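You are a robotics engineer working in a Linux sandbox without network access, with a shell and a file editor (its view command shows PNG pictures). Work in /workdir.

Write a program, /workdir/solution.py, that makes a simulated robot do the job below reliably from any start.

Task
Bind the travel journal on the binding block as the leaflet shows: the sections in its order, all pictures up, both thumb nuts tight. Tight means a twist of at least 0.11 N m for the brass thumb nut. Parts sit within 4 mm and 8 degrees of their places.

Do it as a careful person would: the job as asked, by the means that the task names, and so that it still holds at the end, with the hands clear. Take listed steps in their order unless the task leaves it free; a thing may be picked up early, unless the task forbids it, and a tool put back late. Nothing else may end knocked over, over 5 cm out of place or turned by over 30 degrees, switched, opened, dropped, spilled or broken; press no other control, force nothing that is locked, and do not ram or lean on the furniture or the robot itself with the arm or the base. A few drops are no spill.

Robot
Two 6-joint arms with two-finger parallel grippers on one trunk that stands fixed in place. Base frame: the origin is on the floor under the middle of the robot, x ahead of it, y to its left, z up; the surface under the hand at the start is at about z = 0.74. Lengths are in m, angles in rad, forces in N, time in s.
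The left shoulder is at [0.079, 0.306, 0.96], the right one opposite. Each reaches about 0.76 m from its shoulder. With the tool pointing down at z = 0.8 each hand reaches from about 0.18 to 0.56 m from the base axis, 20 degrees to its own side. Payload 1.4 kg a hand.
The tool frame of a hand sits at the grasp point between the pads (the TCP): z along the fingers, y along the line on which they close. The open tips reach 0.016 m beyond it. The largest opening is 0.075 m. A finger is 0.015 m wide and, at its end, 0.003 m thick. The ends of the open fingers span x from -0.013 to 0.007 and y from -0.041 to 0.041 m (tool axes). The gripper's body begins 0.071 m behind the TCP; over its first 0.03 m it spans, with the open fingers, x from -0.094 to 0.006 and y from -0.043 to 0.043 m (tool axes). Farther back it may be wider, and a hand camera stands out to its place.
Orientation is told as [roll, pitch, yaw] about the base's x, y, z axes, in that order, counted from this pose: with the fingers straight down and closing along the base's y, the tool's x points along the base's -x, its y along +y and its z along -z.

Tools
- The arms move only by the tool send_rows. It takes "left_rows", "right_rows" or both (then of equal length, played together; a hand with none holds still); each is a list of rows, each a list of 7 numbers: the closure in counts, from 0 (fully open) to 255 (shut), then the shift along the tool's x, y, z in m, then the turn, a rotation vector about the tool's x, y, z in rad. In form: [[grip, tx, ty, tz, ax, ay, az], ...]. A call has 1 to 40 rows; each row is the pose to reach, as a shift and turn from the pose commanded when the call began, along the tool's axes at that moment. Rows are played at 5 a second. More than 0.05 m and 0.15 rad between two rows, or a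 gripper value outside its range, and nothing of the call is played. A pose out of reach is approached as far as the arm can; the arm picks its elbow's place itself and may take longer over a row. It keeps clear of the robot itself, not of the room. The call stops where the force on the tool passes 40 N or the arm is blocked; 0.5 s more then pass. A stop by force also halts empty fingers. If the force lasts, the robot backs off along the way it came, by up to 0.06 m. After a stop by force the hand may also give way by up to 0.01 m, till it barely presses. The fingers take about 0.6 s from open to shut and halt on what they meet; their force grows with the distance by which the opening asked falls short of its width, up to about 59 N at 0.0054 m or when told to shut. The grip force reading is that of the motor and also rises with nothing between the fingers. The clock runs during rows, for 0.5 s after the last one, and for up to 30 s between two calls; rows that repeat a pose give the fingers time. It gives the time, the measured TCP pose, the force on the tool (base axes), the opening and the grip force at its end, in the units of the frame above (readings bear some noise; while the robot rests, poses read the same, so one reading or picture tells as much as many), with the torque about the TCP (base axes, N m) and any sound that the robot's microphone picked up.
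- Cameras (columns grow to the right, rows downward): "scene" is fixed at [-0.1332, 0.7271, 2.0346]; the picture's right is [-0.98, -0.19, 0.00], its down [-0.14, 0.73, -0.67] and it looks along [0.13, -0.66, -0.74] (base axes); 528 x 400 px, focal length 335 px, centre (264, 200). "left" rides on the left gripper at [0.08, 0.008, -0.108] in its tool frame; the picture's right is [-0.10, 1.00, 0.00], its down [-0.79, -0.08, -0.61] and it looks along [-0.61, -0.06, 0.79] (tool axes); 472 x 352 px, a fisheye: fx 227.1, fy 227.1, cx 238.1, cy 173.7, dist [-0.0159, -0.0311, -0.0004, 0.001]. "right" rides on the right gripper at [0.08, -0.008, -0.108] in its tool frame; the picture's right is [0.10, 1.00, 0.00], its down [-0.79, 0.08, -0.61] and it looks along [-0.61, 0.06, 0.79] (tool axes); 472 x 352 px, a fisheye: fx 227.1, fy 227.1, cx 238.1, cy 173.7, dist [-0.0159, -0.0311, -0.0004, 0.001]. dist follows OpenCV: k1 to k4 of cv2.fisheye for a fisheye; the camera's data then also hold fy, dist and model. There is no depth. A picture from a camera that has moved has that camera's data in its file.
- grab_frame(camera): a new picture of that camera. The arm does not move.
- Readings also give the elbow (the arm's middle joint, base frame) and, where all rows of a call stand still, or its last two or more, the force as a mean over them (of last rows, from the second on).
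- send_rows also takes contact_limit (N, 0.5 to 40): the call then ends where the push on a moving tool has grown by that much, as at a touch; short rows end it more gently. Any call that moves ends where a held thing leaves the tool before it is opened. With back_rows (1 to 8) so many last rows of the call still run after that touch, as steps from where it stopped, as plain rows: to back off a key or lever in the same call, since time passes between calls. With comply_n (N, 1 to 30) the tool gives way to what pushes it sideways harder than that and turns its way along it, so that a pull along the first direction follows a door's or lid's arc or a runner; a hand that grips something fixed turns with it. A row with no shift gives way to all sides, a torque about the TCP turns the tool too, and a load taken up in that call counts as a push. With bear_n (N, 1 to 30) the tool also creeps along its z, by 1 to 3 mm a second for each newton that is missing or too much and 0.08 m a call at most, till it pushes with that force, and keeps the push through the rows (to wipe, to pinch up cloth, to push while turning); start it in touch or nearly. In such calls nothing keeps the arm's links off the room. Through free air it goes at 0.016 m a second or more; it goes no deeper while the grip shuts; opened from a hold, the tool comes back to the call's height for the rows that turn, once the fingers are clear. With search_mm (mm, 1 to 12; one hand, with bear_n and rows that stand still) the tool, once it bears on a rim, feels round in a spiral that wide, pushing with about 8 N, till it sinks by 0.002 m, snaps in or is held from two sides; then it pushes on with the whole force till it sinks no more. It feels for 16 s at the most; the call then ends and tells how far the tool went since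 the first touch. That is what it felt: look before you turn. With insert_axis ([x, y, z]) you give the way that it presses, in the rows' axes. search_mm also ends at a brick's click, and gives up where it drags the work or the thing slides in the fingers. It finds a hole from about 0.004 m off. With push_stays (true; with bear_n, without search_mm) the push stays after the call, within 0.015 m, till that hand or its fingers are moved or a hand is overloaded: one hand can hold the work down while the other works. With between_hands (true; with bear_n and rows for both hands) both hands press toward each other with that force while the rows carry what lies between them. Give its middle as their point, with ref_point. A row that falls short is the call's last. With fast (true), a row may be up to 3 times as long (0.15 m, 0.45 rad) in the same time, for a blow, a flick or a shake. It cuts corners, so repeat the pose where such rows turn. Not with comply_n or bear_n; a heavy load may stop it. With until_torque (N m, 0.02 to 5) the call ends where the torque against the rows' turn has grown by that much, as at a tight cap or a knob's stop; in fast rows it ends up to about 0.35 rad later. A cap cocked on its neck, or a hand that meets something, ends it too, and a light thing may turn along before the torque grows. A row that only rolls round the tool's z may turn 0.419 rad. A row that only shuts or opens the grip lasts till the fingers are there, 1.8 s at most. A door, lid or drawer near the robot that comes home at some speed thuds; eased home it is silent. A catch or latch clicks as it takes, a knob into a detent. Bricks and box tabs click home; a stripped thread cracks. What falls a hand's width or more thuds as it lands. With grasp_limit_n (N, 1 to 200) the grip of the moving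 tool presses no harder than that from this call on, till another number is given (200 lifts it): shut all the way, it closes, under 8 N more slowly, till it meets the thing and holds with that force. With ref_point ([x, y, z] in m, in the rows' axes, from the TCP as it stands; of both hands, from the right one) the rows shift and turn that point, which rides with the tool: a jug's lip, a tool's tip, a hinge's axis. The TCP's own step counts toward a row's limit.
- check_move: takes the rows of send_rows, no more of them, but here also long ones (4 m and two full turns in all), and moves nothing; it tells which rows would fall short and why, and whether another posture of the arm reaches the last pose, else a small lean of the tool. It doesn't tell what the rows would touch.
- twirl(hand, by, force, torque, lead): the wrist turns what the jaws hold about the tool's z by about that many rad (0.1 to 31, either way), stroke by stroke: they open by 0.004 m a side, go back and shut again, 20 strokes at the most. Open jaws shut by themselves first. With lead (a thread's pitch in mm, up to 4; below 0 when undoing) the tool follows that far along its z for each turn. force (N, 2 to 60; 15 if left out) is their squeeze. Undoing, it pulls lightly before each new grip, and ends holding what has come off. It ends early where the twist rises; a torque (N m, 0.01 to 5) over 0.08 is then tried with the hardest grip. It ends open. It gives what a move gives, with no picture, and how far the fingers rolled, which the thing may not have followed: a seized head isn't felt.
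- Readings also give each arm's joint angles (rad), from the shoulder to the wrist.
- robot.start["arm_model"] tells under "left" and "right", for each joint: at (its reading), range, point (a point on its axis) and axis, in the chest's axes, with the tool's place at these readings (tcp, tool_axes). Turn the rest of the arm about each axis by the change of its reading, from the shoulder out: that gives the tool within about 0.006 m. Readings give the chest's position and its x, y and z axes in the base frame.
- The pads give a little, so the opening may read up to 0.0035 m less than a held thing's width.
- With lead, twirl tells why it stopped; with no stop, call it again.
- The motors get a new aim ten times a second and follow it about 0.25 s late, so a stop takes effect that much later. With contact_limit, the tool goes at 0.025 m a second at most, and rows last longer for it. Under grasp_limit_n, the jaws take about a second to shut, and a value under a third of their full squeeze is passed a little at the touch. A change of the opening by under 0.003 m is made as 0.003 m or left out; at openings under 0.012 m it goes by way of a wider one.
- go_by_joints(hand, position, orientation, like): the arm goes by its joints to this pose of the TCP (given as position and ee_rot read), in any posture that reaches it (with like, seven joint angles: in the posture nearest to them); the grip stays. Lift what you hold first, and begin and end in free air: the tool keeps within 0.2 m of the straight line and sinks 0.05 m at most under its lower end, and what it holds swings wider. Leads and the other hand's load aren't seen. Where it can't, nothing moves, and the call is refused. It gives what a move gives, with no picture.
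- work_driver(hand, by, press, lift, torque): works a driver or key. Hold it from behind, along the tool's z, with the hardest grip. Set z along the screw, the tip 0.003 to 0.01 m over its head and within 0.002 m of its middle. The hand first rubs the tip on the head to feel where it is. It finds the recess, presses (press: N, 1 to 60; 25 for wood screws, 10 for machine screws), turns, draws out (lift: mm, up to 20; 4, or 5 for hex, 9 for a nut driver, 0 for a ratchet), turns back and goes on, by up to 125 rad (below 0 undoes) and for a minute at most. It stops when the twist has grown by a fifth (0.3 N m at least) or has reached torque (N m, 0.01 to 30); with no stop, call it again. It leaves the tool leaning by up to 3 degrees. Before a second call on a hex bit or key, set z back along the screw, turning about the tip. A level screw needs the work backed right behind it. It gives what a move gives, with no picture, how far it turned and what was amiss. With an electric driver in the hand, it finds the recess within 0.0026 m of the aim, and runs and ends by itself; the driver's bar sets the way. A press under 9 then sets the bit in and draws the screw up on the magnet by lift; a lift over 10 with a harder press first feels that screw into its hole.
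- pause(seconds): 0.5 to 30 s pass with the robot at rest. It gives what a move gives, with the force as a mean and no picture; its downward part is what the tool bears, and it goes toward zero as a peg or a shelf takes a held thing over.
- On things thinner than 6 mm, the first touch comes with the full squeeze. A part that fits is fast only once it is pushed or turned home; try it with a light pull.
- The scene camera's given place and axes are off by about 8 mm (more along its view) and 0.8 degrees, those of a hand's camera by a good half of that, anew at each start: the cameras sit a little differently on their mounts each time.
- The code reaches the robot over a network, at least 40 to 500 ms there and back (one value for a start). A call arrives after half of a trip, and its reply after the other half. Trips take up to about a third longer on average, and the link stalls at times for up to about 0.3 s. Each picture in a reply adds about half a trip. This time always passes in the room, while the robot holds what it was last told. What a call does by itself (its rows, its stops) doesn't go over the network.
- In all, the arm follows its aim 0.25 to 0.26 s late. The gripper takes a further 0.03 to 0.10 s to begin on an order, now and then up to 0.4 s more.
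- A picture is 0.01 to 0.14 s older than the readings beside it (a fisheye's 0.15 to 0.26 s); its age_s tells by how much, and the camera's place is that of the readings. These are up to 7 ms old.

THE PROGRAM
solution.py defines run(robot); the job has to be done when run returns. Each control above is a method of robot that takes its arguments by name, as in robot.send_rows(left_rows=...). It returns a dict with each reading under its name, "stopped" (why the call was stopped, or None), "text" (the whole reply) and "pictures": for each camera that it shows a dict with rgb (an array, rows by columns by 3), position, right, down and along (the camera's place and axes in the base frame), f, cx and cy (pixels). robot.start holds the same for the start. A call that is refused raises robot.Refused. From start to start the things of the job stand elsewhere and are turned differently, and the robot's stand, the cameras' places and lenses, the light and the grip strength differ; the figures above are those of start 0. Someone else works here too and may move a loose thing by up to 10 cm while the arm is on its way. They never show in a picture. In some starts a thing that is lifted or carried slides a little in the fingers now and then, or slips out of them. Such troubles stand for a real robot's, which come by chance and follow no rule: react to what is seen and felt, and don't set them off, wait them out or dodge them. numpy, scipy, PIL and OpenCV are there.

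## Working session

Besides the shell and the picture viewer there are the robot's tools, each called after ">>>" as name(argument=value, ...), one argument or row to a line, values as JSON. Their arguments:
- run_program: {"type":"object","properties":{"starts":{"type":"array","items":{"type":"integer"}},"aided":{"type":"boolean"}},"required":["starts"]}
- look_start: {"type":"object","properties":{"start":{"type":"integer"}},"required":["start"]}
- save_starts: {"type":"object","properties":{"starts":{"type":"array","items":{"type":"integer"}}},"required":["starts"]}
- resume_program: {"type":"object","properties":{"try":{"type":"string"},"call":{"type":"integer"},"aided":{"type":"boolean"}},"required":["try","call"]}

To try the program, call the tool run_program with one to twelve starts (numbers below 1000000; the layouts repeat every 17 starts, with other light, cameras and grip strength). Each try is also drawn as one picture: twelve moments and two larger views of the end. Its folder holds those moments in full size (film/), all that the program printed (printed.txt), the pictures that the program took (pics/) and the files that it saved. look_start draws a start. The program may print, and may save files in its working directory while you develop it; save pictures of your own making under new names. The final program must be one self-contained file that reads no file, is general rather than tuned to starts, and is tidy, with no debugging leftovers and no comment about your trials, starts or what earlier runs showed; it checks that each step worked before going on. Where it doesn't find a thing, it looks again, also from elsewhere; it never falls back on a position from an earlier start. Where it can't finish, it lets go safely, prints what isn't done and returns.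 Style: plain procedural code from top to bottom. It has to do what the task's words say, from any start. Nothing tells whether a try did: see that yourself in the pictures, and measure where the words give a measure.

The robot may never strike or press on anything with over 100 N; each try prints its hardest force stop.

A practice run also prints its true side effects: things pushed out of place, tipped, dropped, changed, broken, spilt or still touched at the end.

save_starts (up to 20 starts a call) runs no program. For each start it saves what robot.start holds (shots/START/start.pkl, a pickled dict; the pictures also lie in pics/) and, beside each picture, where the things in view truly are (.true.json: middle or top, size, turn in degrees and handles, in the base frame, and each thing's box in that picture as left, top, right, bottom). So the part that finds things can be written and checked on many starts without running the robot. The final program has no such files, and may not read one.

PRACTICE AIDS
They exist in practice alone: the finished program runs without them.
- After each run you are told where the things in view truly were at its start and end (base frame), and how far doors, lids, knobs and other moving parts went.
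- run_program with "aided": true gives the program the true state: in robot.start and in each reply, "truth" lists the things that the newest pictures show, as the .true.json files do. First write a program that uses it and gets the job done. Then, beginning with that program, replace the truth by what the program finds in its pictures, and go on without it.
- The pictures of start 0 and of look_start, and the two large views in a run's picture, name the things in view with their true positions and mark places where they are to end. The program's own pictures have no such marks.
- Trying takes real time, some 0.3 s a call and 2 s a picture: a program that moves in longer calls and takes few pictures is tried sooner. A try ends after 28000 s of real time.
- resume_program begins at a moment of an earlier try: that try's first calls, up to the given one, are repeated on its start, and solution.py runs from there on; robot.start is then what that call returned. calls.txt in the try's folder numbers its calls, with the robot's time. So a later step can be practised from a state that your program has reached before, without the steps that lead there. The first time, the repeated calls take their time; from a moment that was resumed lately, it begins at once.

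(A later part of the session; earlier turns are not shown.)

```bash
cd /workdir; cat src/10_geometry.py src/20_camera.py
```

```text
"""Bind the travel journal: post bar, back cover, sections, front cover, washers, thumb nuts."""
from types import SimpleNamespace as Record

import cv2
import numpy as np
from scipy.spatial.transform import Rotation

# ---------------------------------------------------------------- poses and arm kinematics

HANDS = ("left", "right")
SIDE = {"left": 1.0, "right": -1.0}
TOOL_DOWN = np.diag([-1.0, 1.0, -1.0])
UP = np.array([0.0, 0.0, 1.0])

# Both arms' joint angles are kept in the right arm's sense.
JOINT_LOW = np.array([-1.2, -1.4, 0.55, -1.49, 0.2, -2.02])
JOINT_HIGH = np.array([1.2, 2.0, 2.9, 1.49, 2.94, 2.02])
SHOULDER_X, SHOULDER_Y, SHOULDER_Z, SHOULDER_OUT = 0.06, 0.3, 0.96, 0.02
UPPER_ARM, FOREARM, FOREARM_RISE, WRIST_DROP = 0.264, 0.245, 0.06, 0.074
WRIST_TO_TCP = np.array([0.044, 0.0, 0.1662])


def unit(v):
    v = np.asarray(v, float)
    return v / (np.linalg.norm(v, axis=-1, keepdims=True) + 1e-12)


def wrap(angle):
    return (angle + np.pi) % (2 * np.pi) - np.pi


def turn(w):
    """Rotation matrix of a rotation vector."""
    return cv2.Rodrigues(np.array(w, float))[0]


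def turn_of(R):
    """Rotation vector of a rotation matrix."""
    return Rotation.from_matrix(R).as_rotvec()


def pose(p=(0, 0, 0), R=None):
    T = np.eye(4)
    T[:3, 3] = p
    if R is not None:
        T[:3, :3] = R
    return T


def flat_pose(x, y, z, yaw):
    return pose((x, y, z), turn((0, 0, yaw)))


def yaw_of(T):
    return np.arctan2(T[1, 0], T[0, 0])


def inverse(T):
    return pose(-T[:3, :3].T @ T[:3, 3], T[:3, :3].T)


def apply(T, points):
    return np.asarray(points, float) @ T[:3, :3].T + T[:3, 3]


def shifted(T, d):
    """The pose moved by d in the base frame."""
    return pose(T[:3, 3] + np.asarray(d, float), T[:3, :3])


def nudged(T, d):
    """The pose moved by d[:3] and turned by d[3:] about its own origin, in the outer frame's axes."""
    return pose(T[:3, 3] + d[:3], turn(d[3:]) @ T[:3, :3])


def difference(A, B):
    """The six numbers by which nudged() takes B to A."""
    return np.r_[A[:3, 3] - B[:3, 3], turn_of(A[:3, :3] @ B[:3, :3].T)]


def between(A, B, share):
    return nudged(A, share * difference(B, A))


def distance(A, B):
    """Level distance between two poses."""
    return np.linalg.norm(A[:2, 3] - B[:2, 3])


def chain(hand, q):
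    """Tool pose, and each joint's axis and a point on it."""
    R = turn((0, 0, q[0]))
    base = np.array([SHOULDER_X, SIDE[hand] * SHOULDER_Y, SHOULDER_Z])
    across = R[:, 1]
    shoulder = base + R[:, 0] * SHOULDER_OUT
    R = R @ turn((0, q[1], 0))
    elbow = shoulder + R[:, 2] * UPPER_ARM
    R = R @ turn((0, q[2] - np.pi / 2, 0))
    wrist = elbow + R @ (FOREARM, 0, FOREARM_RISE)
    R = R @ turn((0, q[3] - np.pi / 2, 0))
    centre = wrist - R[:, 2] * WRIST_DROP
    swing = -R[:, 0]
    R = R @ turn((np.pi / 2 - q[4], 0, 0)) @ turn((0, 0, -q[5])) @ TOOL_DOWN
    axes = np.array([UP, across, across, across, swing, R[:, 2]])
    points = np.array([base, shoulder, elbow, wrist, centre, centre])
    return pose(centre + R @ WRIST_TO_TCP, R), axes, points


def forward(hand, q):
    return chain(hand, q)[0]


def jacobian(hand, q):
    T, axes, points = chain(hand, q)
    return np.vstack([np.cross(axes, T[:3, 3] - points).T, axes.T])


def joints_for(hand, T):
    """Elbow-up joint angles for a tool pose; an elbow angle below zero means it is too far."""
    centre = T[:3, 3] - T[:3, :3] @ WRIST_TO_TCP - (SHOULDER_X, SIDE[hand] * SHOULDER_Y, SHOULDER_Z)
    q1 = np.arctan2(centre[1], centre[0])
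    local = turn((0, 0, -q1)) @ T[:3, :3] @ TOOL_DOWN
    pitch = np.arctan2(local[0, 2], local[2, 2])
    swing = np.arcsin(np.clip(-local[1, 2], -1, 1))
    rest = turn((-swing, 0, 0)) @ turn((0, -pitch, 0)) @ local
    out = np.hypot(centre[0], centre[1]) - SHOULDER_OUT + WRIST_DROP * np.sin(pitch)
    up = centre[2] + WRIST_DROP * np.cos(pitch)
    fore, span = np.hypot(FOREARM, FOREARM_RISE), np.hypot(out, up)
    cosine = (span ** 2 - UPPER_ARM ** 2 - fore ** 2) / (2 * UPPER_ARM * fore)
    bend = np.arccos(np.clip(cosine, -1, 1))
    q2 = np.arctan2(out, up) - np.arctan2(fore * np.sin(bend), UPPER_ARM + fore * np.cos(bend))
    q3 = bend + np.arctan2(FOREARM_RISE, FOREARM) - 10 * max(cosine - 1, 0)
    return np.array([q1, q2, q3, wrap(pitch - q2 - q3 + np.pi), np.pi / 2 - swing,
                     -np.arctan2(rest[1, 0], rest[0, 0])])


def read_pose(reply, hand):
    angles = Rotation.from_euler("xyz", reply[hand + "_ee_rot"])
    return pose(reply[hand + "_position"], angles.as_matrix() @ TOOL_DOWN)


# ---------------------------------------------------------------- hand cameras

GREY = 110.0


def make_lens(picture):
    return Record(f=picture["f"], centre=np.array([picture["cx"], picture["cy"]]),
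                  k=np.asarray(picture["dist"], float), size=picture["rgb"].shape[1::-1])


def distortion(lens, angle):
    a2 = angle * angle
    return 1 + a2 * (lens.k[0] + a2 * (lens.k[1] + a2 * (lens.k[2] + a2 * lens.k[3])))


def pixels_of(lens, points):
    """Pixels of points given in the camera's frame."""
    r = np.hypot(points[..., 0], points[..., 1]) + 1e-12
    angle = np.minimum(np.arctan2(r, points[..., 2]), 1.45)
    return points[..., :2] * (lens.f * angle * distortion(lens, angle) / r)[..., None] + lens.centre


def rays_of(lens, pixels):
    """Unit rays, in the camera's frame, through pixels."""
    x = (np.asarray(pixels, float) - lens.centre) / lens.f
    r = np.linalg.norm(x, axis=-1) + 1e-12
    angle = r.copy()
    for _ in range(10):
        angle = np.minimum(r / distortion(lens, angle), 1.45)
    return np.concatenate([x * (np.sin(angle) / r)[..., None], np.cos(angle)[..., None]], -1)


def project(view, points):
    return pixels_of(view.lens, (np.asarray(points, float) - view.T[:3, 3]) @ view.T[:3, :3])


def on_plane(view, pixels, z):
    """Where the rays through pixels meet the level plane at height z."""
    rays = rays_of(view.lens, pixels) @ view.T[:3, :3].T
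    return view.T[:3, 3] + rays * ((z - view.T[2, 3]) / np.minimum(rays[..., 2], -1e-3))[..., None]


def sample(image, pixels):
    """Interpolated image values; the result has the pixels' shape."""
    flat = np.asarray(pixels, np.float32).reshape(-1, 2)
    count = len(flat)
    padded = np.zeros((-(-max(count, 1) // 1024) * 1024, 2), np.float32)
    padded[:count] = flat
    values = cv2.remap(image, padded.reshape(-1, 1024, 2), None, cv2.INTER_LINEAR)
    return values.reshape((-1,) + image.shape[2:])[:count].reshape(np.shape(pixels)[:-1] + image.shape[2:])


# One finger's outline as its camera sees it, in tool axes from the pad's face: back, tip, inner edge.
FINGER_OUTLINE = 1e-3 * np.array([(6.3, 17.6, -37.9), (5.75, 7.4, -12.4), (5.4, 2.55, 15.9), (4.55, 0.3, 16.0),
                                  (-5.8, 0.3, 16.65), (-17.9, 0.1, 2.0), (-51.3, 2.3, -35.2)])
FINGER_ROOT = 1e-3 * np.array([(-70, 3, -58), (6, 0, -66), (6, 27, -64), (6, 24, -50)])
TIP_DEPTH = 0.016
GRIPPER_FRONT = 1e-3 * np.array([(6, y, -60) for y in np.linspace(-64, 64, 9)])


def clear_mask(lens, mount, opening):
    """Pixels that show the room: inside the lens's circle and not hidden by the gripper."""
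    width, height = lens.size
    columns, rows = np.meshgrid(np.arange(width), np.arange(height))
    inside = np.hypot(columns - lens.centre[0], rows - lens.centre[1]) < 0.98 * width / 2
    inside &= (rows > 1) & (columns > 1) & (columns < width - 2)
    hidden = np.zeros((height, width), np.uint8)
    to_camera = inverse(mount)
    for sign in (1, -1):
        corners = (np.vstack([FINGER_OUTLINE, FINGER_ROOT]) + (0, opening / 2, 0)) * (1, sign, 1)
        ring = np.vstack([np.linspace(a, b, 5) for a, b in zip(corners, np.roll(corners, -1, 0))])
        cv2.fillPoly(hidden, [np.round(pixels_of(lens, apply(to_camera, ring))).astype(np.int32)], 1)
    front = pixels_of(lens, apply(to_camera, GRIPPER_FRONT))
    body = np.vstack([front, (front[-1, 0], height), (front[0, 0], height)])
    cv2.fillPoly(hidden, [np.round(body).astype(np.int32)], 1)
    hidden = cv2.dilate(hidden, cv2.getStructuringElement(cv2.MORPH_ELLIPSE, (5, 5)))
    return (inside & (hidden == 0)).astype(np.float32)


def without(view, corners):
    """The view with what lies behind a convex body masked out."""
    corners = np.asarray(corners, float)
    between = np.vstack([corners * t + corners[:, None].reshape(-1, 1, 3) * (1 - t) for t in (0, 0.25, 0.5)])
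    pixels = np.round(project(view, between.reshape(-1, 3))).astype(np.int32)
    hidden = np.zeros(view.clear.shape, np.uint8)
    cv2.fillConvexPoly(hidden, cv2.convexHull(pixels), 1)
    masked = Record(**vars(view))
    masked.clear = view.clear * (cv2.dilate(hidden, np.ones((5, 5), np.uint8)) == 0)
    return masked


# ---------------------------------------------------------------- fitting outlines to edges

def line_edge(a, b, outward, like, spacing=0.004, sigma=0.35):
    """Sample points of a straight edge; like() rates the colour expected on its inner side."""
    a, b = np.array(a, float), np.array(b, float)
    count = max(2, int(round(np.linalg.norm(b - a) / spacing)))
    points = a + ((np.arange(count) + 0.5) / count)[:, None] * (b - a)
    return Record(points=points, tangents=np.tile(unit(b - a), (count, 1)),
                  outward=np.tile(unit(outward), (count, 1)), like=like, sigma=sigma)


def arc_edge(centre, radius, angles, sense, like, sigma=0.35):
    """Sample points of a circle about z; sense is 1 for a disc's rim and -1 for a hole's."""
    radial = np.stack([np.cos(angles), np.sin(angles), np.zeros(len(angles))], 1)
    return Record(points=np.array(centre, float) + radius * radial, tangents=np.cross(UP, radial),
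                  outward=sense * radial, like=like, sigma=sigma)


def find_edges(view, T, edges, reach):
    """Searches across each modelled edge point for the picture's edge."""
    sizes = [len(e.points) for e in edges]
    local = np.vstack([e.points for e in edges])
    points = apply(T, local)
    at = project(view, points)
    along = unit(project(view, points + 1e-4 * np.vstack([e.tangents for e in edges]) @ T[:3, :3].T) - at)
    out = project(view, points + 1e-4 * np.vstack([e.outward for e in edges]) @ T[:3, :3].T) - at
    normal = along[:, ::-1] * (-1, 1)
    normal = normal * np.where((normal * out).sum(1) < 0, -1, 1)[:, None]
    steps = np.arange(-np.ceil(reach) - 2.5, np.ceil(reach) + 2.6, 0.5)
    grid = at[:, None] + steps[None, :, None] * normal[:, None]
    profile = sum(sample(view.image, grid + k * along[:, None]) for k in (-0.8, 0, 0.8)) / 3
    strength = np.linalg.norm(profile[:, 4:] - profile[:, :-4], axis=2)[:, 2:-2]
    likeness = np.vstack([e.like(p) for e, p in zip(edges, np.split(profile, np.cumsum(sizes)[:-1]))])
    clear = sample(view.clear, grid) > 0.99
    offsets = steps[5:-5]
    before, peak, after = strength[:, :-2], strength[:, 1:-1], strength[:, 2:]
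    inner, outer = likeness[:, 1:-9], likeness[:, 9:-1]
    score = np.sqrt(peak) * inner * (1.15 - np.minimum(outer / (inner + 1e-3), 1))
    score *= (peak >= before) & (peak > after) & (peak > 0.07) & clear[:, 3:-7] & clear[:, 7:-3]
    score *= (inner > 0.15) * np.exp(-0.5 * (offsets / (0.8 * reach)) ** 2)
    rows, best = np.arange(len(at)), score.argmax(1)
    a, b, c = before[rows, best], peak[rows, best], after[rows, best]
    shift = offsets[best] + 0.25 * (a - c) / np.minimum(a - 2 * b + c, -1e-6)
    middle = len(steps) // 2
    visible = clear[:, middle - 3:middle + 4].all(1)
    found = visible & (score[rows, best] > 0)
    sigma = np.repeat([e.sigma for e in edges], sizes) * np.hypot(1, 0.2 / np.maximum(b, 1e-3))
    return Record(local=local[found], pixels=(at + shift[:, None] * normal)[found], normal=normal[found],
                  sigma=sigma[found], visible=int(visible.sum()), total=len(at),
                  edge=np.repeat(np.arange(len(edges)), sizes)[found])


def edge_errors(view, T, found):
    """Pixel errors of the found edge points, and how they change as the pose is nudged."""
    points = apply(T, found.local)
    at = project(view, points)
    slope = np.stack([((project(view, points + 1e-5 * e) - at) * found.normal).sum(1) / 1e-5 for e in np.eye(3)], 1)
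    return ((found.pixels - at) * found.normal).sum(1), np.hstack([slope, np.cross(points - T[:3, 3], slope)])


def fit_outline(view, T, outline, spread, reaches=(6, 4, 2.5, 2)):
    """Moves a pose till the outline lies on the picture's edges.

    outline(eye) gives the edges for a camera at eye in the thing's frame; spread holds how far
    the pose may be off (six standard deviations, or their covariance).
    """
    spread = np.asarray(spread, float)
    prior = np.zeros((7, 7))
    prior[:6, :6] = np.diag(spread ** -2.0) if spread.ndim == 1 else np.linalg.inv(spread)
    prior[6, 6] = 0.1 ** -2
    guess, swell = T, 0.0
    for reach in reaches:
        found = find_edges(view, T, outline(apply(inverse(T), view.T[:3, 3])), reach)
        if len(found.local) < 6:
            return Record(T=guess, support=0.0, seen=found.visible / found.total, count=0, info=np.zeros((6, 6)))
        for scale in (reach, 0.5 * reach, max(0.25 * reach, 0.6)):
            errors, slopes = edge_errors(view, T, found)
            errors, slopes = errors - swell, np.c_[slopes, np.ones(len(errors))]
            weights = 1 / ((1 + (errors / scale) ** 2) ** 2 * (found.sigma ** 2 + (0.2 * scale) ** 2))
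            info = slopes.T @ (slopes * weights[:, None])
            step = np.linalg.solve(info + prior, slopes.T @ (weights * errors) - prior @ np.r_[difference(T, guess), swell])
            T, swell = nudged(T, step[:6]), swell + step[6]
    good = np.abs(edge_errors(view, T, found)[0] - swell) < 0.9
    info = info[:6, :6] - np.outer(info[:6, 6], info[6, :6]) / (info[6, 6] + prior[6, 6])
    return Record(T=T, support=good.sum() / max(found.visible, 1), seen=found.visible / found.total,
                  count=int(good.sum()), info=info, found=found, good=good)


def like_paint(colour, dimmest=0.6, brightest=1.55, spread=0.09):
    """Rates colours by their nearness to a paint under dimmer or brighter light, which may burn it out."""
    gains = np.geomspace(dimmest, brightest, 2 + int(np.log(brightest / dimmest) / 0.12))
    shades = (np.minimum(gains[:, None] * colour, 255) / GREY).astype(np.float32)
    sizes = (shades ** 2).sum(1)
    scales = (spread * np.sqrt(sizes) + 0.04) ** -2

    def rate(values):
        misses = ((values ** 2).sum(-1)[..., None] - 2 * values @ shades.T + sizes) * scales
        return np.exp(-0.5 * misses.min(-1))
    return rate


def like_darker(values):
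    """Rates each profile's darker parts highest."""
    level = values.sum(-1)
    low, high = level.min(-1, keepdims=True), level.max(-1, keepdims=True)
    return 1 - 0.95 * (level - low) / (high - low + 1e-3)


def like_brighter(values):
    return like_darker(-values)


def finger_edges(opening):
    edges = []
    for sign in (1, -1):
        corners = (FINGER_OUTLINE + (0, opening / 2, 0)) * (1, sign, 1)
        outward = [(0, sign, 0), (0, sign, 0), (0, 0, 1), (0, -sign, 0), (0, -sign, 0), (0, -sign, 0)]
        for a, b, out in zip(corners[:-1], corners[1:], outward):
            trim = 0.08 if np.linalg.norm(b - a) > 0.004 else 0.1
            edges.append(line_edge(a + trim * (b - a), b - trim * (b - a), out, like_darker, 0.003))
    return edges


def find_mount(view, nominal, opening):
    """The camera's true place on its hand, from the fingers in a picture with a light background."""
    own = Record(image=view.image, lens=view.lens, T=np.eye(4), clear=np.ones(view.image.shape[:2], np.float32))
    edges = finger_edges(opening)
    lever = np.eye(6)
    lever[:3, 3:] = np.cross(np.eye(3), inverse(nominal)[:3, 3]).T
    spread = lever @ np.diag([0.0035] * 3 + [0.005] * 3) ** 2 @ lever.T
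    fit = fit_outline(own, inverse(nominal), lambda eye: edges, spread, (18, 12, 8, 5, 3, 2, 2))
    return inverse(fit.T), fit.support


# ---------------------------------------------------------------- searching a picture for a flat pattern

WORK_AREA = np.array([[0.12, -0.66], [0.86, 0.66]])


def patch(u0, u1, v0, v1, step=0.008):
    """Points spread over a rectangle."""
    u, v = np.meshgrid(*[np.linspace(a, b, 1 + int(round((b - a) / step))) for a, b in ((u0, u1), (v0, v1))])
    return np.stack([u.ravel(), v.ravel(), 0 * u.ravel()], 1)


def border(u0, u1, v0, v1, step=0.012):
    return np.vstack([patch(u0, u1, v0, v0, step), patch(u0, u1, v1, v1, step),
                      patch(u0, u0, v0, v1, step), patch(u1, u1, v0, v1, step)])


def from_above(view, z, cell, area=WORK_AREA, farthest=0.5):
    """The picture laid out on the level plane at height z."""
    low = np.maximum(area[0], view.T[:2, 3] - farthest)
    high = np.maximum(np.minimum(area[1], view.T[:2, 3] + farthest), low + 4 * cell)
    x, y = np.meshgrid(np.arange(low[0], high[0], cell), np.arange(low[1], high[1], cell), indexing="ij")
    points = np.stack([x, y, np.full(x.shape, z)], -1)
    pixels = project(view, points)
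    clear = (sample(view.clear, pixels) > 0.99) & (np.linalg.norm(points - view.T[:3, 3], axis=-1) < farthest)
    return Record(image=sample(view.image, pixels), clear=clear.astype(np.float32), points=points, cell=cell)


def match_pattern(plan, marks, yaws, count=2, stride=2):
    """The best flat poses of a pattern in a plan. Each mark is a colour rating, its points and its weight."""
    maps = [rate(plan.image) * plan.clear for rate, _, _ in marks]
    size = np.linalg.norm(marks[0][1], axis=1).max()
    box = 2 * int(size / plan.cell) + 1
    filled = cv2.boxFilter(maps[0], -1, (box, box), normalize=False, borderType=cv2.BORDER_CONSTANT) * plan.cell ** 2
    spots = np.argwhere(filled[::stride, ::stride] > 0.25 * len(marks[0][1]) * 0.008 ** 2) * stride
    if not len(spots):
        return []
    pad = int(max(np.linalg.norm(points, axis=1).max() for _, points, _ in marks) / plan.cell) + 2
    width = plan.clear.shape[1] + 2 * pad
    clear, maps = np.pad(plan.clear, pad).ravel(), [np.pad(m, pad).ravel() for m in maps]
    origins = (spots + pad) @ (width, 1)
    scores = np.zeros((len(spots), len(yaws)))
    for k, yaw in enumerate(yaws):
        for values, (_, points, weight) in zip(maps, marks):
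            at = origins[:, None] + np.round((points @ turn((0, 0, yaw)).T)[:, :2] / plan.cell).astype(int) @ (width, 1)
            seen = clear[at].mean(1)
            scores[:, k] += weight * values[at].mean(1) / np.maximum(seen, 0.65 if weight > 0 else 0.3)
    found = []
    for _ in range(count):
        spot, k = np.unravel_index(scores.argmax(), scores.shape)
        if scores[spot, k] > 0.3:
            found.append(flat_pose(*plan.points[tuple(spots[spot])], yaws[k]))
        near = np.linalg.norm(spots - spots[spot], axis=1) * plan.cell < 0.6 * size
        scores[np.ix_(near, np.abs(wrap(yaws - yaws[k])) < 0.7)] = 0
    return found
```

```bash
cd /workdir; cat src/30_arms.py src/40_models.py; cat dv.py dev.py truth.py
```

```text
# ---------------------------------------------------------------- moving the soft arms

FULL_OPENING = 0.075
GEAR_PLAY = 1e-3 * np.array([3.5, 0, 0, 3, 1, 2])
WORK_POSTURE = np.array([0.0, 0.6, 1.55, 1.0, np.pi / 2, 0.0])


def new_arm(hand, start):
    tool = read_pose(start, hand)
    picture = start["pictures"][hand]
    camera = pose(picture["position"], np.array([picture["right"], picture["down"], picture["along"]]).T)
    mount = inverse(tool) @ camera
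    mount[:3, :3] = turn(turn_of(mount[:3, :3]))
    return Record(hand=hand, q=joints_for(hand, tool), play=np.zeros(6), command=tool, sense=np.zeros(6),
                  gap=FULL_OPENING, opening=FULL_OPENING, held=None, mount=mount, lens=make_lens(picture),
                  offsets=np.zeros(6), shift=np.zeros(3), wrist=np.eye(4))


def tool_at(arm, q):
    """Where the fingers truly are when the joints read q."""
    return shifted(forward(arm.hand, q + arm.offsets), arm.shift) @ arm.wrist


def tool_of(arm):
    return tool_at(arm, arm.q + arm.play)


def joints_at(arm, T):
    return joints_for(arm.hand, shifted(T @ inverse(arm.wrist), -arm.shift)) - arm.offsets


def joint_room(q):
    """How far the joint nearest to its limit is from it."""
    return min((q - JOINT_LOW).min(), (JOINT_HIGH - q).min())


def friction(hand, q):
    """How far each joint sags past its command, and how far it trails it."""
    wrist = chain(hand, q)[2][4]
    out = np.hypot(wrist[0] - SHOULDER_X, wrist[1] - SIDE[hand] * SHOULDER_Y) - 0.4
    return (1e-3 * np.array([0, 3 + 12 * out, 2.5, 0, 0, 0]),
            1e-3 * np.array([5.8, 22.5 + 62 * out, 12.5, 9, 10, 8.5]))


def take_up_play(arm, q):
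    arm.play = np.clip(arm.play - (q - arm.q), -GEAR_PLAY, GEAR_PLAY)
    arm.q = q


def take_readings(job, reply):
    for hand, arm in job.arms.items():
        take_up_play(arm, joints_for(hand, read_pose(reply, hand)))
        arm.opening = reply[hand + "_opening"]


def pin_command(job, arm):
    """Commands the pose that the arm has, so that the commanded pose is known again."""
    arm.command = forward(arm.hand, np.clip(arm.q - friction(arm.hand, arm.q)[0], JOINT_LOW - 0.03, JOINT_HIGH + 0.03))
    angles = Rotation.from_matrix(arm.command[:3, :3] @ TOOL_DOWN).as_euler("xyz")
    try:
        take_readings(job, job.robot.go_by_joints(hand=arm.hand, position=arm.command[:3, 3].tolist(),
                                                  orientation=angles.tolist()))
    except job.robot.Refused:
        take_readings(job, job.robot.pause(seconds=0.5))
    arm.sense = np.zeros(6)


def send(job, arm, commands, **options):
    """Plays commanded poses, one a row. Returns why the robot stopped, or None."""
    poses = [arm.command]
    for T in commands:
        step = difference(T, poses[-1])
        count = int(max(np.linalg.norm(step[:3]) / 0.048, np.linalg.norm(step[3:]) / 0.145)) + 1
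        poses += [between(poses[-1], T, k / count) for k in range(1, count + 1)]
    grip = float(np.clip(255 * (1 - arm.gap / FULL_OPENING), 0, 255))
    poses = poses[1:]
    while poses:
        rows = []
        for T in poses[:40]:
            relative = inverse(arm.command) @ T
            rows.append([grip] + relative[:3, 3].tolist() + turn_of(relative[:3, :3]).tolist())
            if np.linalg.norm(rows[-1][4:]) > 2.8:
                break
        reply = job.robot.send_rows(**{arm.hand + "_rows": rows}, **options)
        arm.command, poses = poses[len(rows) - 1], poses[len(rows):]
        take_readings(job, reply)
        if reply["stopped"]:
            pin_command(job, arm)
            return reply["stopped"]
    return None


def follow(job, arm, path, rest=2, **options):
    """Leads the arm along joint angles, commanding each joint ahead by its friction."""
    level, sense = arm.q + arm.play, np.zeros(6)
    levels, senses = [level], [sense]
    for q in path:
        moving = np.abs(q - level) > 0.002
        sense = np.where(moving, np.sign(q - level), sense)
        level = np.where(moving | (sense * (q - level) > 0), q, level)
        levels.append(level)
        senses.append(sense)
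    commands = []
    for level, sense, coming in zip(levels, senses, senses[1:] + senses[-1:]):
        sag, band = friction(arm.hand, level)
        lead = np.where(coming != sense, 0.7 * coming, sense)
        motor = level + np.where(lead == 0, -arm.play, lead * (band + GEAR_PLAY))
        commands.append(forward(arm.hand, np.clip(motor - sag, JOINT_LOW - (0, 0, 0.1, 0.04, 0.04, 0.035), JOINT_HIGH + 0.035)))
    for level in levels[1:len(levels) // 2]:
        take_up_play(arm, level)
    arm.sense = senses[-1]
    stopped = send(job, arm, commands + commands[-1:] * rest, **options)
    if stopped:
        raise RuntimeError("the %s arm was stopped: %s" % (arm.hand, stopped))


def eased(length, limit):
    """Shares of a way, one a row, that start and end gently; length and limit are in the same unit."""
    count = int(np.ceil(length / limit))
    steps = np.minimum(np.minimum(np.arange(1, count + 3), np.arange(count + 2, 0, -1)) ** 1.5 / 5, 1)
    return np.cumsum(steps) / steps.sum()


def straight_path(arm, start, goal, speed):
    step = difference(goal, start)
    length = max(np.linalg.norm(step[:3]), 0.2 * np.linalg.norm(step[3:]), 1e-6)
    return [joints_at(arm, between(start, goal, share)) for share in eased(length, speed / 5)]


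def move(job, arm, *goals, speed=0.05, rest=2):
    """Moves the fingers in straight lines through the poses."""
    path, start = [], tool_of(arm)
    for goal in goals:
        path += straight_path(arm, start, goal, speed)
        start = goal
    if min(joint_room(q) for q in path) < min(-0.06, joint_room(arm.q) - 0.03):
        raise RuntimeError("a pose is out of the %s arm's reach" % arm.hand)
    follow(job, arm, path, rest)


def settle(job, arm, goal, point=(0, 0, 0.012), within=(0.0007, 0.001, 0.02, 0.012), tries=5):
    """Corrects what friction left: within holds the level, height, tilt and turn errors allowed at a point of the tool."""
    allowed = np.array(within)[[0, 0, 1, 2, 2, 3]]
    goal = goal @ pose(point)
    for attempt in range(tries + 1):
        q = arm.q + arm.play
        now = tool_at(arm, q) @ pose(point)
        error = difference(goal, now) / allowed
        if attempt == tries or max(np.hypot(*error[:2]), np.abs(error[2:]).max()) < 1:
            return max(np.hypot(*error[:2]), np.abs(error[2:]).max())
        slopes = np.array([difference(tool_at(arm, q + 1e-4 * e) @ pose(point), now) / 1e-4 for e in np.eye(6)]).T
        slopes /= allowed[:, None]
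        stiff = 1 / np.array([0.01, 0.012, 0.02, 0.02, 0.02, 0.03]) ** 2
        for _ in range(2):
            step = np.linalg.solve(slopes.T @ slopes + np.diag(stiff), slopes.T @ error)
            idle = np.linalg.norm(slopes * step, axis=0) < 0.4
            stiff = np.where(idle, 1e12, stiff)
        sag, band = friction(arm.hand, q)
        sense = np.where(idle, 0, np.sign(step))
        fresh = q + step - sag + sense * (band + GEAR_PLAY)
        further = joints_for(arm.hand, arm.command) + 0.9 * step
        motor = np.where(idle, arm.q - sag, np.where(sense == arm.sense, further, fresh))
        arm.sense = sense
        command = forward(arm.hand, np.clip(motor, JOINT_LOW - (0, 0, 0.1, 0.04, 0.04, 0.035), JOINT_HIGH + 0.035))
        stopped = send(job, arm, [command] * 2)
        if stopped:
            raise RuntimeError("the %s arm was stopped: %s" % (arm.hand, stopped))


def set_grip(job, arm, gap, force=None, rows=2):
    """Opens or shuts the fingers to a gap while the joints stay where they are."""
    arm.gap, arm.sense = gap, np.zeros(6)
    still = forward(arm.hand, arm.q - friction(arm.hand, arm.q)[0])
    send(job, arm, [still] * rows, **({"grasp_limit_n": force} if force else {}))


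def look(job, arm):
    rgb = job.robot.grab_frame(camera=arm.hand)["pictures"][arm.hand]["rgb"]
    q = arm.q + arm.play
    return Record(arm=arm, q=q, lens=arm.lens, T=tool_at(arm, q) @ arm.mount, image=rgb.astype(np.float32) / GREY,
                  clear=clear_mask(arm.lens, arm.mount, arm.opening))


# ---------------------------------------------------------------- learning where the hands truly are

# Per arm: six joint offsets, the fingers' error in the work posture, and a shift and turn of the hand.
ERROR_SPREAD = np.array([0.012, 0.01, 0.015, 0.035, 0.03, 0.045, 0.003, 0.003, 0.008] + [0.0015] * 3 + [0.006] * 3)
POSE_NOISE = np.diag([0.0007] * 3 + [0.004] * 3) ** 2


def set_errors(arm, errors):
    arm.offsets = errors[:6]
    arm.shift = errors[6:9] + (forward(arm.hand, WORK_POSTURE) - forward(arm.hand, WORK_POSTURE + arm.offsets))[:3, 3]
    arm.wrist = pose(errors[9:12], turn(errors[12:]))


def note_sighting(job, view, fit, place):
    """Keeps a sighting of a thing that lies level; place is shared by all sightings of it at that spot."""
    weight = fit.info @ np.linalg.inv(3 * np.eye(6) + POSE_NOISE @ fit.info)
    job.sightings.append(Record(arm=view.arm, q=view.q, seen=inverse(view.T @ inverse(view.arm.mount)) @ fit.T,
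                                weight=(weight + weight.T) / 2, place=place))


def calibrate(job, rounds=2):
    """Finds the arms' errors and the things' places that agree best with all sightings."""
    places = list({id(s.place): s.place for s in job.sightings}.values())
    column = {id(place): 30 + 3 * k for k, place in enumerate(places)}
    home = {hand: jacobian(hand, WORK_POSTURE)[:3] for hand in HANDS}
    prior = np.r_[np.tile(ERROR_SPREAD ** -2.0, 2), np.ones(3 * len(places))]
    for _ in range(rounds):
        normal, slope = np.diag(prior), -prior * np.r_[job.errors, np.zeros(3 * len(places))]
        for s in job.sightings:
            _, axes, points = chain(s.arm.hand, s.q + s.arm.offsets)
            tool = tool_at(s.arm, s.q)
            thing, R = tool @ s.seen, tool[:3, :3]
            slopes = np.zeros((6, 18))
            slopes[:, :6] = np.vstack([np.cross(axes, thing[:3, 3] - s.arm.shift - points).T - home[s.arm.hand], axes.T])
            slopes[:3, 6:9], slopes[:3, 9:12] = np.eye(3), R
            slopes[:, 12:15] = np.vstack([np.cross(R.T, thing[:3, 3] - tool[:3, 3]).T, R])
            slopes[[0, 1, 5], [15, 16, 17]] = -1
            error = difference(s.place.T, thing)
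            weight = s.weight / (1 + error @ s.weight @ error / 25)
            at = np.r_[15 * HANDS.index(s.arm.hand) + np.arange(15), column[id(s.place)] + np.arange(3)]
            normal[np.ix_(at, at)] += slopes.T @ weight @ slopes
            slope[at] += slopes.T @ weight @ error
        step = np.linalg.solve(normal, slope)
        job.errors = job.errors + step[:30]
        for k, hand in enumerate(HANDS):
            set_errors(job.arms[hand], job.errors[15 * k:15 * k + 15])
        for place in places:
            x, y, yaw = step[column[id(place)]:][:3]
            place.T = nudged(place.T, np.array([x, y, 0, 0, 0, yaw]))


# ---------------------------------------------------------------- what the things look like

TABLE_Z, REST_Z, BLOCK_Z = 0.74, 0.754, 0.77
SECTION_PAINTS = {"purple": (131, 83, 156), "yellow": (255, 208, 38), "teal": (52, 172, 160), "red": (228, 56, 42),
                  "green": (92, 155, 55), "pink": (280, 172, 186), "blue": (66, 98, 175), "orange": (285, 140, 50)}
PAINTS = dict(SECTION_PAINTS, back=(64, 54, 50), front=(152, 80, 41))
LIKE = {name: like_paint(np.array(colour), spread=0.08) for name, colour in PAINTS.items()}
LIKE_WOOD = like_paint(np.array((225, 172, 113)), 0.62, 1.4, 0.07)
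LIKE_PAPER = like_paint(np.array((250, 236, 205)), 0.7, 1.4, 0.12)

# A plate is a section or a cover. Its frame lies in the middle of its top, x from the holes to the free end.
PLATE_HALF = np.array([0.085, 0.028])
HOLES = np.array([(-0.073, 0.018, 0), (-0.073, -0.018, 0)])
PICTURES = dict({name: (-0.022, 0.0785, -0.02, 0.02) for name in SECTION_PAINTS}, front=(0.0375, 0.0715, -0.024, 0.024))


def thickness(name):
    return 0.004 if name in SECTION_PAINTS else 0.0035


def box_edges(u0, u1, v0, v1, z, sense, like, sigma=0.35, trim=0.002):
    """The four sides of a level rectangle; sense is 1 where like() rates its inside and -1 its outside."""
    return [line_edge((u0 + trim, v0, z), (u1 - trim, v0, z), (0, -sense, 0), like, sigma=sigma),
            line_edge((u0 + trim, v1, z), (u1 - trim, v1, z), (0, sense, 0), like, sigma=sigma),
            line_edge((u0, v0 + trim, z), (u0, v1 - trim, z), (-sense, 0, 0), like, sigma=sigma),
            line_edge((u1, v0 + trim, z), (u1, v1 - trim, z), (sense, 0, 0), like, sigma=sigma)]


def plate_outline(name, holes=True):
    like, (length, width) = LIKE[name], PLATE_HALF

    def outline(eye):
        edges = box_edges(-length, length, -width, width, 0, 1, like)
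        for edge in edges:
            facing = (eye - edge.points[0]) @ edge.outward[0] / max(eye[2], 0.01)
            if facing > 0:
                edge.sigma = 0.35 + min(1.5 * facing, 1.0)
                if name == "back":
                    edge.points[:, 2] = -thickness(name)
                elif name != "front":
                    edge.points[edge.points[:, 0] < -0.05, 2] = -thickness(name)
        if holes:
            edges += [arc_edge(hole, 0.0035, np.arange(8) * np.pi / 4, -1, like_brighter if name == "back" else like, 0.5)
                      for hole in HOLES]
        if name in PICTURES:
            edges += box_edges(*PICTURES[name], 0, -1, like)
        return edges
    return outline


def plate_marks(name):
    points = patch(-0.081, 0.081, -0.024, 0.024)
    marks = [(LIKE[name], border(-0.092, 0.092, -0.036, 0.036), -0.7)]
    if name in PICTURES:
        u0, u1, _, v1 = PICTURES[name]
        printed = (points[:, 0] > u0 - 0.002) & (points[:, 0] < u1 + 0.002) & (np.abs(points[:, 1]) < v1 + 0.002)
        marks.append((LIKE[name], points[printed][::2], -0.4))
        points = points[~printed]
    return [(LIKE[name], points, 1.0)] + marks


# The block's frame is that of a plate's underside when the plate lies in its place.
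BLOCK_HALF, BLOCK_BASE = np.array([0.102, 0.05]), -0.012
POCKET = pose((-0.073, 0, -0.004))
POCKET_HALF = np.array([0.0097, 0.0277])
STRIP = (-0.096, 0.096, -0.0485, -0.0335)
SWATCHES = np.array([(-0.0805 + 0.024 * k, -0.041, BLOCK_BASE) for k in range(8)])


def block_outline(bare):
    def outline(eye):
        length, width = BLOCK_HALF
        edges = box_edges(-length, length, -width, width, BLOCK_BASE, 1, LIKE_WOOD)[1:]
        edges = [e for e in edges if (eye - e.points[0]) @ e.outward[0] < 0.004]
        for centre in SWATCHES:
            u, v = centre[:2]
            edges += box_edges(u - 0.0075, u + 0.0075, v - 0.006, v + 0.006, BLOCK_BASE, -1, LIKE_PAPER, 0.5, 0.0015)
        if bare:
            (u, _, _), (du, dv) = POCKET[:3, 3], POCKET_HALF
            edges += [e for e in box_edges(u - du, u + du, -dv, dv, 0, -1, like_brighter, 0.3)
                      if (eye - e.points[0]) @ e.outward[0] > 0.004]
        return edges
    return outline


def block_marks():
    digits = SWATCHES - (0.012, 0, 0)
    return [(LIKE_WOOD, patch(-0.096, 0.096, -0.022, 0.044, 0.011), 1.0), (LIKE_WOOD, SWATCHES, -0.3),
            (LIKE_PAPER, np.vstack([digits + (0, v, 0) for v in (-0.004, 0.004)]), 0.4),
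            (LIKE_WOOD, border(-0.115, 0.115, -0.063, 0.063), -0.8)]


def outline_of(name):
    return block_outline(True) if name == "block" else plate_outline(name)


def spot_flat(view, name, z, spread):
    """Looks all over a picture for the block or a plate that lies at about this height."""
    plan = from_above(view, z + (BLOCK_BASE / 2 if name == "block" else 0), 0.0025)
    best = None
    for T in match_pattern(plan, block_marks() if name == "block" else plate_marks(name), np.arange(48) * np.pi / 24):
        T[2, 3] = z
        fit = fit_outline(view, T, outline_of(name), spread, (10, 7, 5, 3, 2, 2))
        if fit.support > 0.6 and fit.seen > 0.55 and (best is None or fit.count > best.count):
            best = fit
    return best
import glob,pickle,sys
for f in sorted(glob.glob('/workdir/src/*.py')): exec(compile(open(f).read(),f,'exec'))
np.set_printoptions(linewidth=220,suppress=True,precision=2)
def nominal(h):
    R=Rotation.from_rotvec([-0.4967,-0.5476,1.6012] if h=='left' else [-0.5334,-0.4838,1.4155]).as_matrix()
    return pose((0.08,0.008*SIDE[h],-0.108),R)
def oldviews(d):
    log=pickle.load(open(f'/workdir/runs/{d}/log.pkl','rb')); last=log[0][2]; V=[]; prev={h:None for h in HANDS}; cmd={}
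    for n,k,r in log:
        if r and 'left_position' in r: last=r
        if n=='cmd': cmd[k['h']]=pose(k['p'],k['R'])
        if n=='grab_frame':
            h=k['camera']; pic=r['pictures'][h]; Tt=read_pose(last,h)
            V.append(Record(hand=h,rgb=pic['rgb'],image=pic['rgb'].astype(np.float32)/110,lens=make_lens(pic),opening=last[h+'_opening'],tool=Tt,q=joints_for(h,Tt),qc=joints_for(h,cmd[h]),reply=last))
    M={}
    for h in HANDS:
        w=[v for v in V if v.hand==h and v.tool[2,3]>1.1 and v.opening>0.07]
        if w: M[h],s=find_mount(w[0],nominal(h),w[0].opening); print(d,h,difference(M[h],nominal(h))*1e3,round(s,2))
        else: M[h]=nominal(h)
    for v in V: v.mount=M[v.hand]; v.T=v.tool@v.mount; v.clear=clear_mask(v.lens,v.mount,v.opening)
    return V
def draw(view,items,sc=3,box=None,mask=True):
    rgb=view.rgb.copy()
    if mask: rgb[...,2]=np.where(view.clear>0,rgb[...,2],np.maximum(rgb[...,2],110))
    im=cv2.resize(rgb[...,::-1],None,fx=sc,fy=sc,interpolation=cv2.INTER_CUBIC)
    for uv,col in items:
        for u in np.reshape(uv,(-1,2)): cv2.circle(im,tuple(np.round(((u+0.5)*sc-0.5)*16).astype(int).tolist()),16,col,-1,cv2.LINE_AA,shift=4)
    if box is not None: x,y,w,h=[int(b*sc) for b in box]; im=im[max(y,0):y+h,max(x,0):x+w]
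    return np.ascontiguousarray(im[::-1,::-1])
def fitpts(view,f):
    if not f.count: return []
    return [(f.found.pixels[f.good],(0,255,0)),(f.found.pixels[~f.good],(0,0,255))]
def sheet(ims,out,cols):
    H=max(i.shape[0] for i in ims); W=max(i.shape[1] for i in ims)
    ims=[cv2.copyMakeBorder(i,0,H-i.shape[0]+2,0,W-i.shape[1]+2,0) for i in ims]
    while len(ims)%cols: ims.append(np.zeros_like(ims[0]))
    cv2.imwrite(out,np.vstack([np.hstack(ims[i:i+cols]) for i in range(0,len(ims),cols)]))
COLS=[(200,0,0),(0,140,0),(0,0,220),(160,0,160),(0,140,200),(120,120,0),(0,0,0),(120,120,120)]
def plot(series,w=300,h=260,title='',line=True):
    im=np.full((h,w,3),255,np.uint8); X=np.concatenate([s[0] for s in series]); Y=np.concatenate([s[1] for s in series])
    x0,x1,y0,y1=X.min(),X.max()+1e-9,Y.min(),Y.max()+1e-9
    f=lambda x,y:(int(30+(x-x0)/(x1-x0)*(w-36)),int(h-16-(y-y0)/(y1-y0)*(h-30)))
    def ticks(a,b):
        s=10**np.floor(np.log10((b-a)/2.5)); s*=[1,2,5][int(np.searchsorted([2,5],(b-a)/2.5/s))]; return np.arange(np.ceil(a/s),b/s)*s
    for t in ticks(x0,x1): cv2.line(im,f(t,y0),f(t,y1),(220,220,220)); cv2.putText(im,f'{t:g}',(f(t,y0)[0]-8,h-3),0,0.35,(0,0,0))
    for t in ticks(y0,y1): cv2.line(im,f(x0,t),f(x1,t),(220,220,220)); cv2.putText(im,f'{t:g}',(1,f(x0,t)[1]+3),0,0.35,(0,0,0))
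    for k,(x,y) in enumerate(series):
        P=[f(a,b) for a,b in zip(x,y)]
        if line: cv2.polylines(im,[np.array(P)],False,COLS[k%8],1,cv2.LINE_AA)
        for p in P: cv2.circle(im,p,1+(not line),COLS[k%8],-1)
    cv2.putText(im,title,(34,11),0,0.4,(0,0,0)); return im
def rect(view,P,z,u0,u1,v0,v1,res=0.00025,grid=10):
    U,W=np.meshgrid(np.arange(u0,u1,res)+res/2,np.arange(v1,v0,-res)-res/2); uv=project(view,apply(P,np.stack([U,W,U*0+z],-1)))
    im=cv2.remap(view.rgb,uv.astype(np.float32),None,cv2.INTER_CUBIC)[...,::-1].copy(); ov=im.copy()
    for x in range(int(np.ceil(u0*1000/grid))*grid,int(u1*1000)+1,grid):
        c=int(round((x/1000-u0)/res)); cv2.line(ov,(c,0),(c,9999),(255,255,255) if x else (0,255,255))
        if x%(2*grid)==0: cv2.putText(im,str(x),(c+2,10),0,0.4,(255,255,255));cv2.putText(ov,str(x),(c+2,10),0,0.4,(255,255,255))
    for y in range(int(np.ceil(v0*1000/grid))*grid,int(v1*1000)+1,grid):
        c=int(round((v1-y/1000)/res)); cv2.line(ov,(0,c),(9999,c),(255,255,255) if y else (0,255,255))
        if y%(2*grid)==0: cv2.putText(im,str(y),(2,c-2),0,0.4,(255,255,255));cv2.putText(ov,str(y),(2,c-2),0,0.4,(255,255,255))
    return cv2.addWeighted(im,0.7,ov,0.3,0)
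NAMES={'black':'back','brown':'front','binding':'block'}
def truth_poses(T):
    out={}
    for t in T:
        if 'yaw' not in t: continue
        n=t['name'].split()[0]; n=NAMES.get(n,n)
        if 'section' in t['name'] or 'cover' in t['name']: out[n]=flat_pose(*t['centre'][:2],t['centre'][2]+0.002,np.radians(t['yaw']))
        elif n=='block': out[n]=flat_pose(*t['centre'][:2],0.77,np.radians(t['yaw']))
    return out
def quiet(f,*a):
    import io,contextlib
    with contextlib.redirect_stdout(io.StringIO()): return f(*a)
import numpy as np, pickle
from kin import *
class Log:
    def __init__(s,robot):
        s.r=robot; s.start=robot.start; s.Refused=robot.Refused; s.log=[('start',{},robot.start)]
    def __getattr__(s,n):
        f=getattr(s.r,n)
        def g(**k):
            r=f(**k); s.log.append((n,k,r)); return r
        return g
    def note(s,n,**k): s.log.append((n,k,None))
    def save(s): pickle.dump(s.log,open('log.pkl','wb'))
def pose(r,h): return np.array(r[h+'_position']), rpy(*r[h+'_ee_rot'])
CMD={};ARM={};Q={}
def init(robot):
    for h in ('left','right'):
        CMD[h]=pose(robot.start,h); ARM[h]=Arm(robot.start,h); Q[h]=np.array(robot.start[h+'_joint angles'])[J]
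def move(robot,h,p,R,grip=0,step=0.03,hold=2,verbose=True,**kw):
    p=np.array(p,float)
    q,e=ARM[h].ik(p,R,Q[h])
    if e>1e-4 or q[2]<0.3: print('UNREACHABLE',p,e,q); return None
    Q[h]=q
    p0,Rc=CMD[h]
    d=Rc.T@(p-p0); w=Rot.from_matrix(Rc.T@R).as_rotvec()
    n=int(max(1,np.ceil(np.linalg.norm(d)/step),np.ceil(np.linalg.norm(w)/0.12)))
    rows=[[grip,*(d*k/n),*(w*k/n)] for k in range(1,n+1)]
    rows+= [rows[-1]]*hold
    r=robot.send_rows(**{h+'_rows':[[float(x) for x in q] for q in rows]},**kw)
    CMD[h]=(p,R); robot.note('cmd',h=h,p=p,R=R,q=q)
    pm,Rm=pose(r,h)
    qm,_=ARM[h].ik(pm,Rm,q)
    if verbose: print(h,'t',r['time'],'err mm',np.round((pm-p)*1e3,1),'dq mrad',np.round((qm-q)*1e3,1),'F',r.get(h+'_mean force'),r['stopped'] or '')
    return r
import json,glob
def things(s):
    out=[]
    for c in ['scene','right','left']:
        try: d=json.load(open(f'shots/{s}/pics/000_{c}.true.json'))
        except: continue
        for t in d['things']:
            if not any(o['name']==t['name'] and o.get('centre')==t.get('centre') for o in out): out.append(t)
    return out
if __name__=='__main__':
    import pickle
    for s in range(17):
        d=pickle.load(open(f'shots/{s}/start.pkl','rb'))
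        print('==',s,d['left_position'],d['right_position'],d['pictures']['scene']['position'])
        T=things(s)
        def f(t): return f"{t['name'].replace(' journal section','').replace('brass ','').replace('leather ','')}{t.get('centre')}y{t.get('yaw')}"+(f"T{t.get('tilt')}" if t.get('tilt') else '')
        print('  ',' '.join(f(t) for t in sorted(T,key=lambda t:t['name'][::-1]) if t['name'].split()[0] not in ('red','purple','blue','green') and 'yaw' in t))
        print('  ',[t for t in T if 'yaw' not in t])
```

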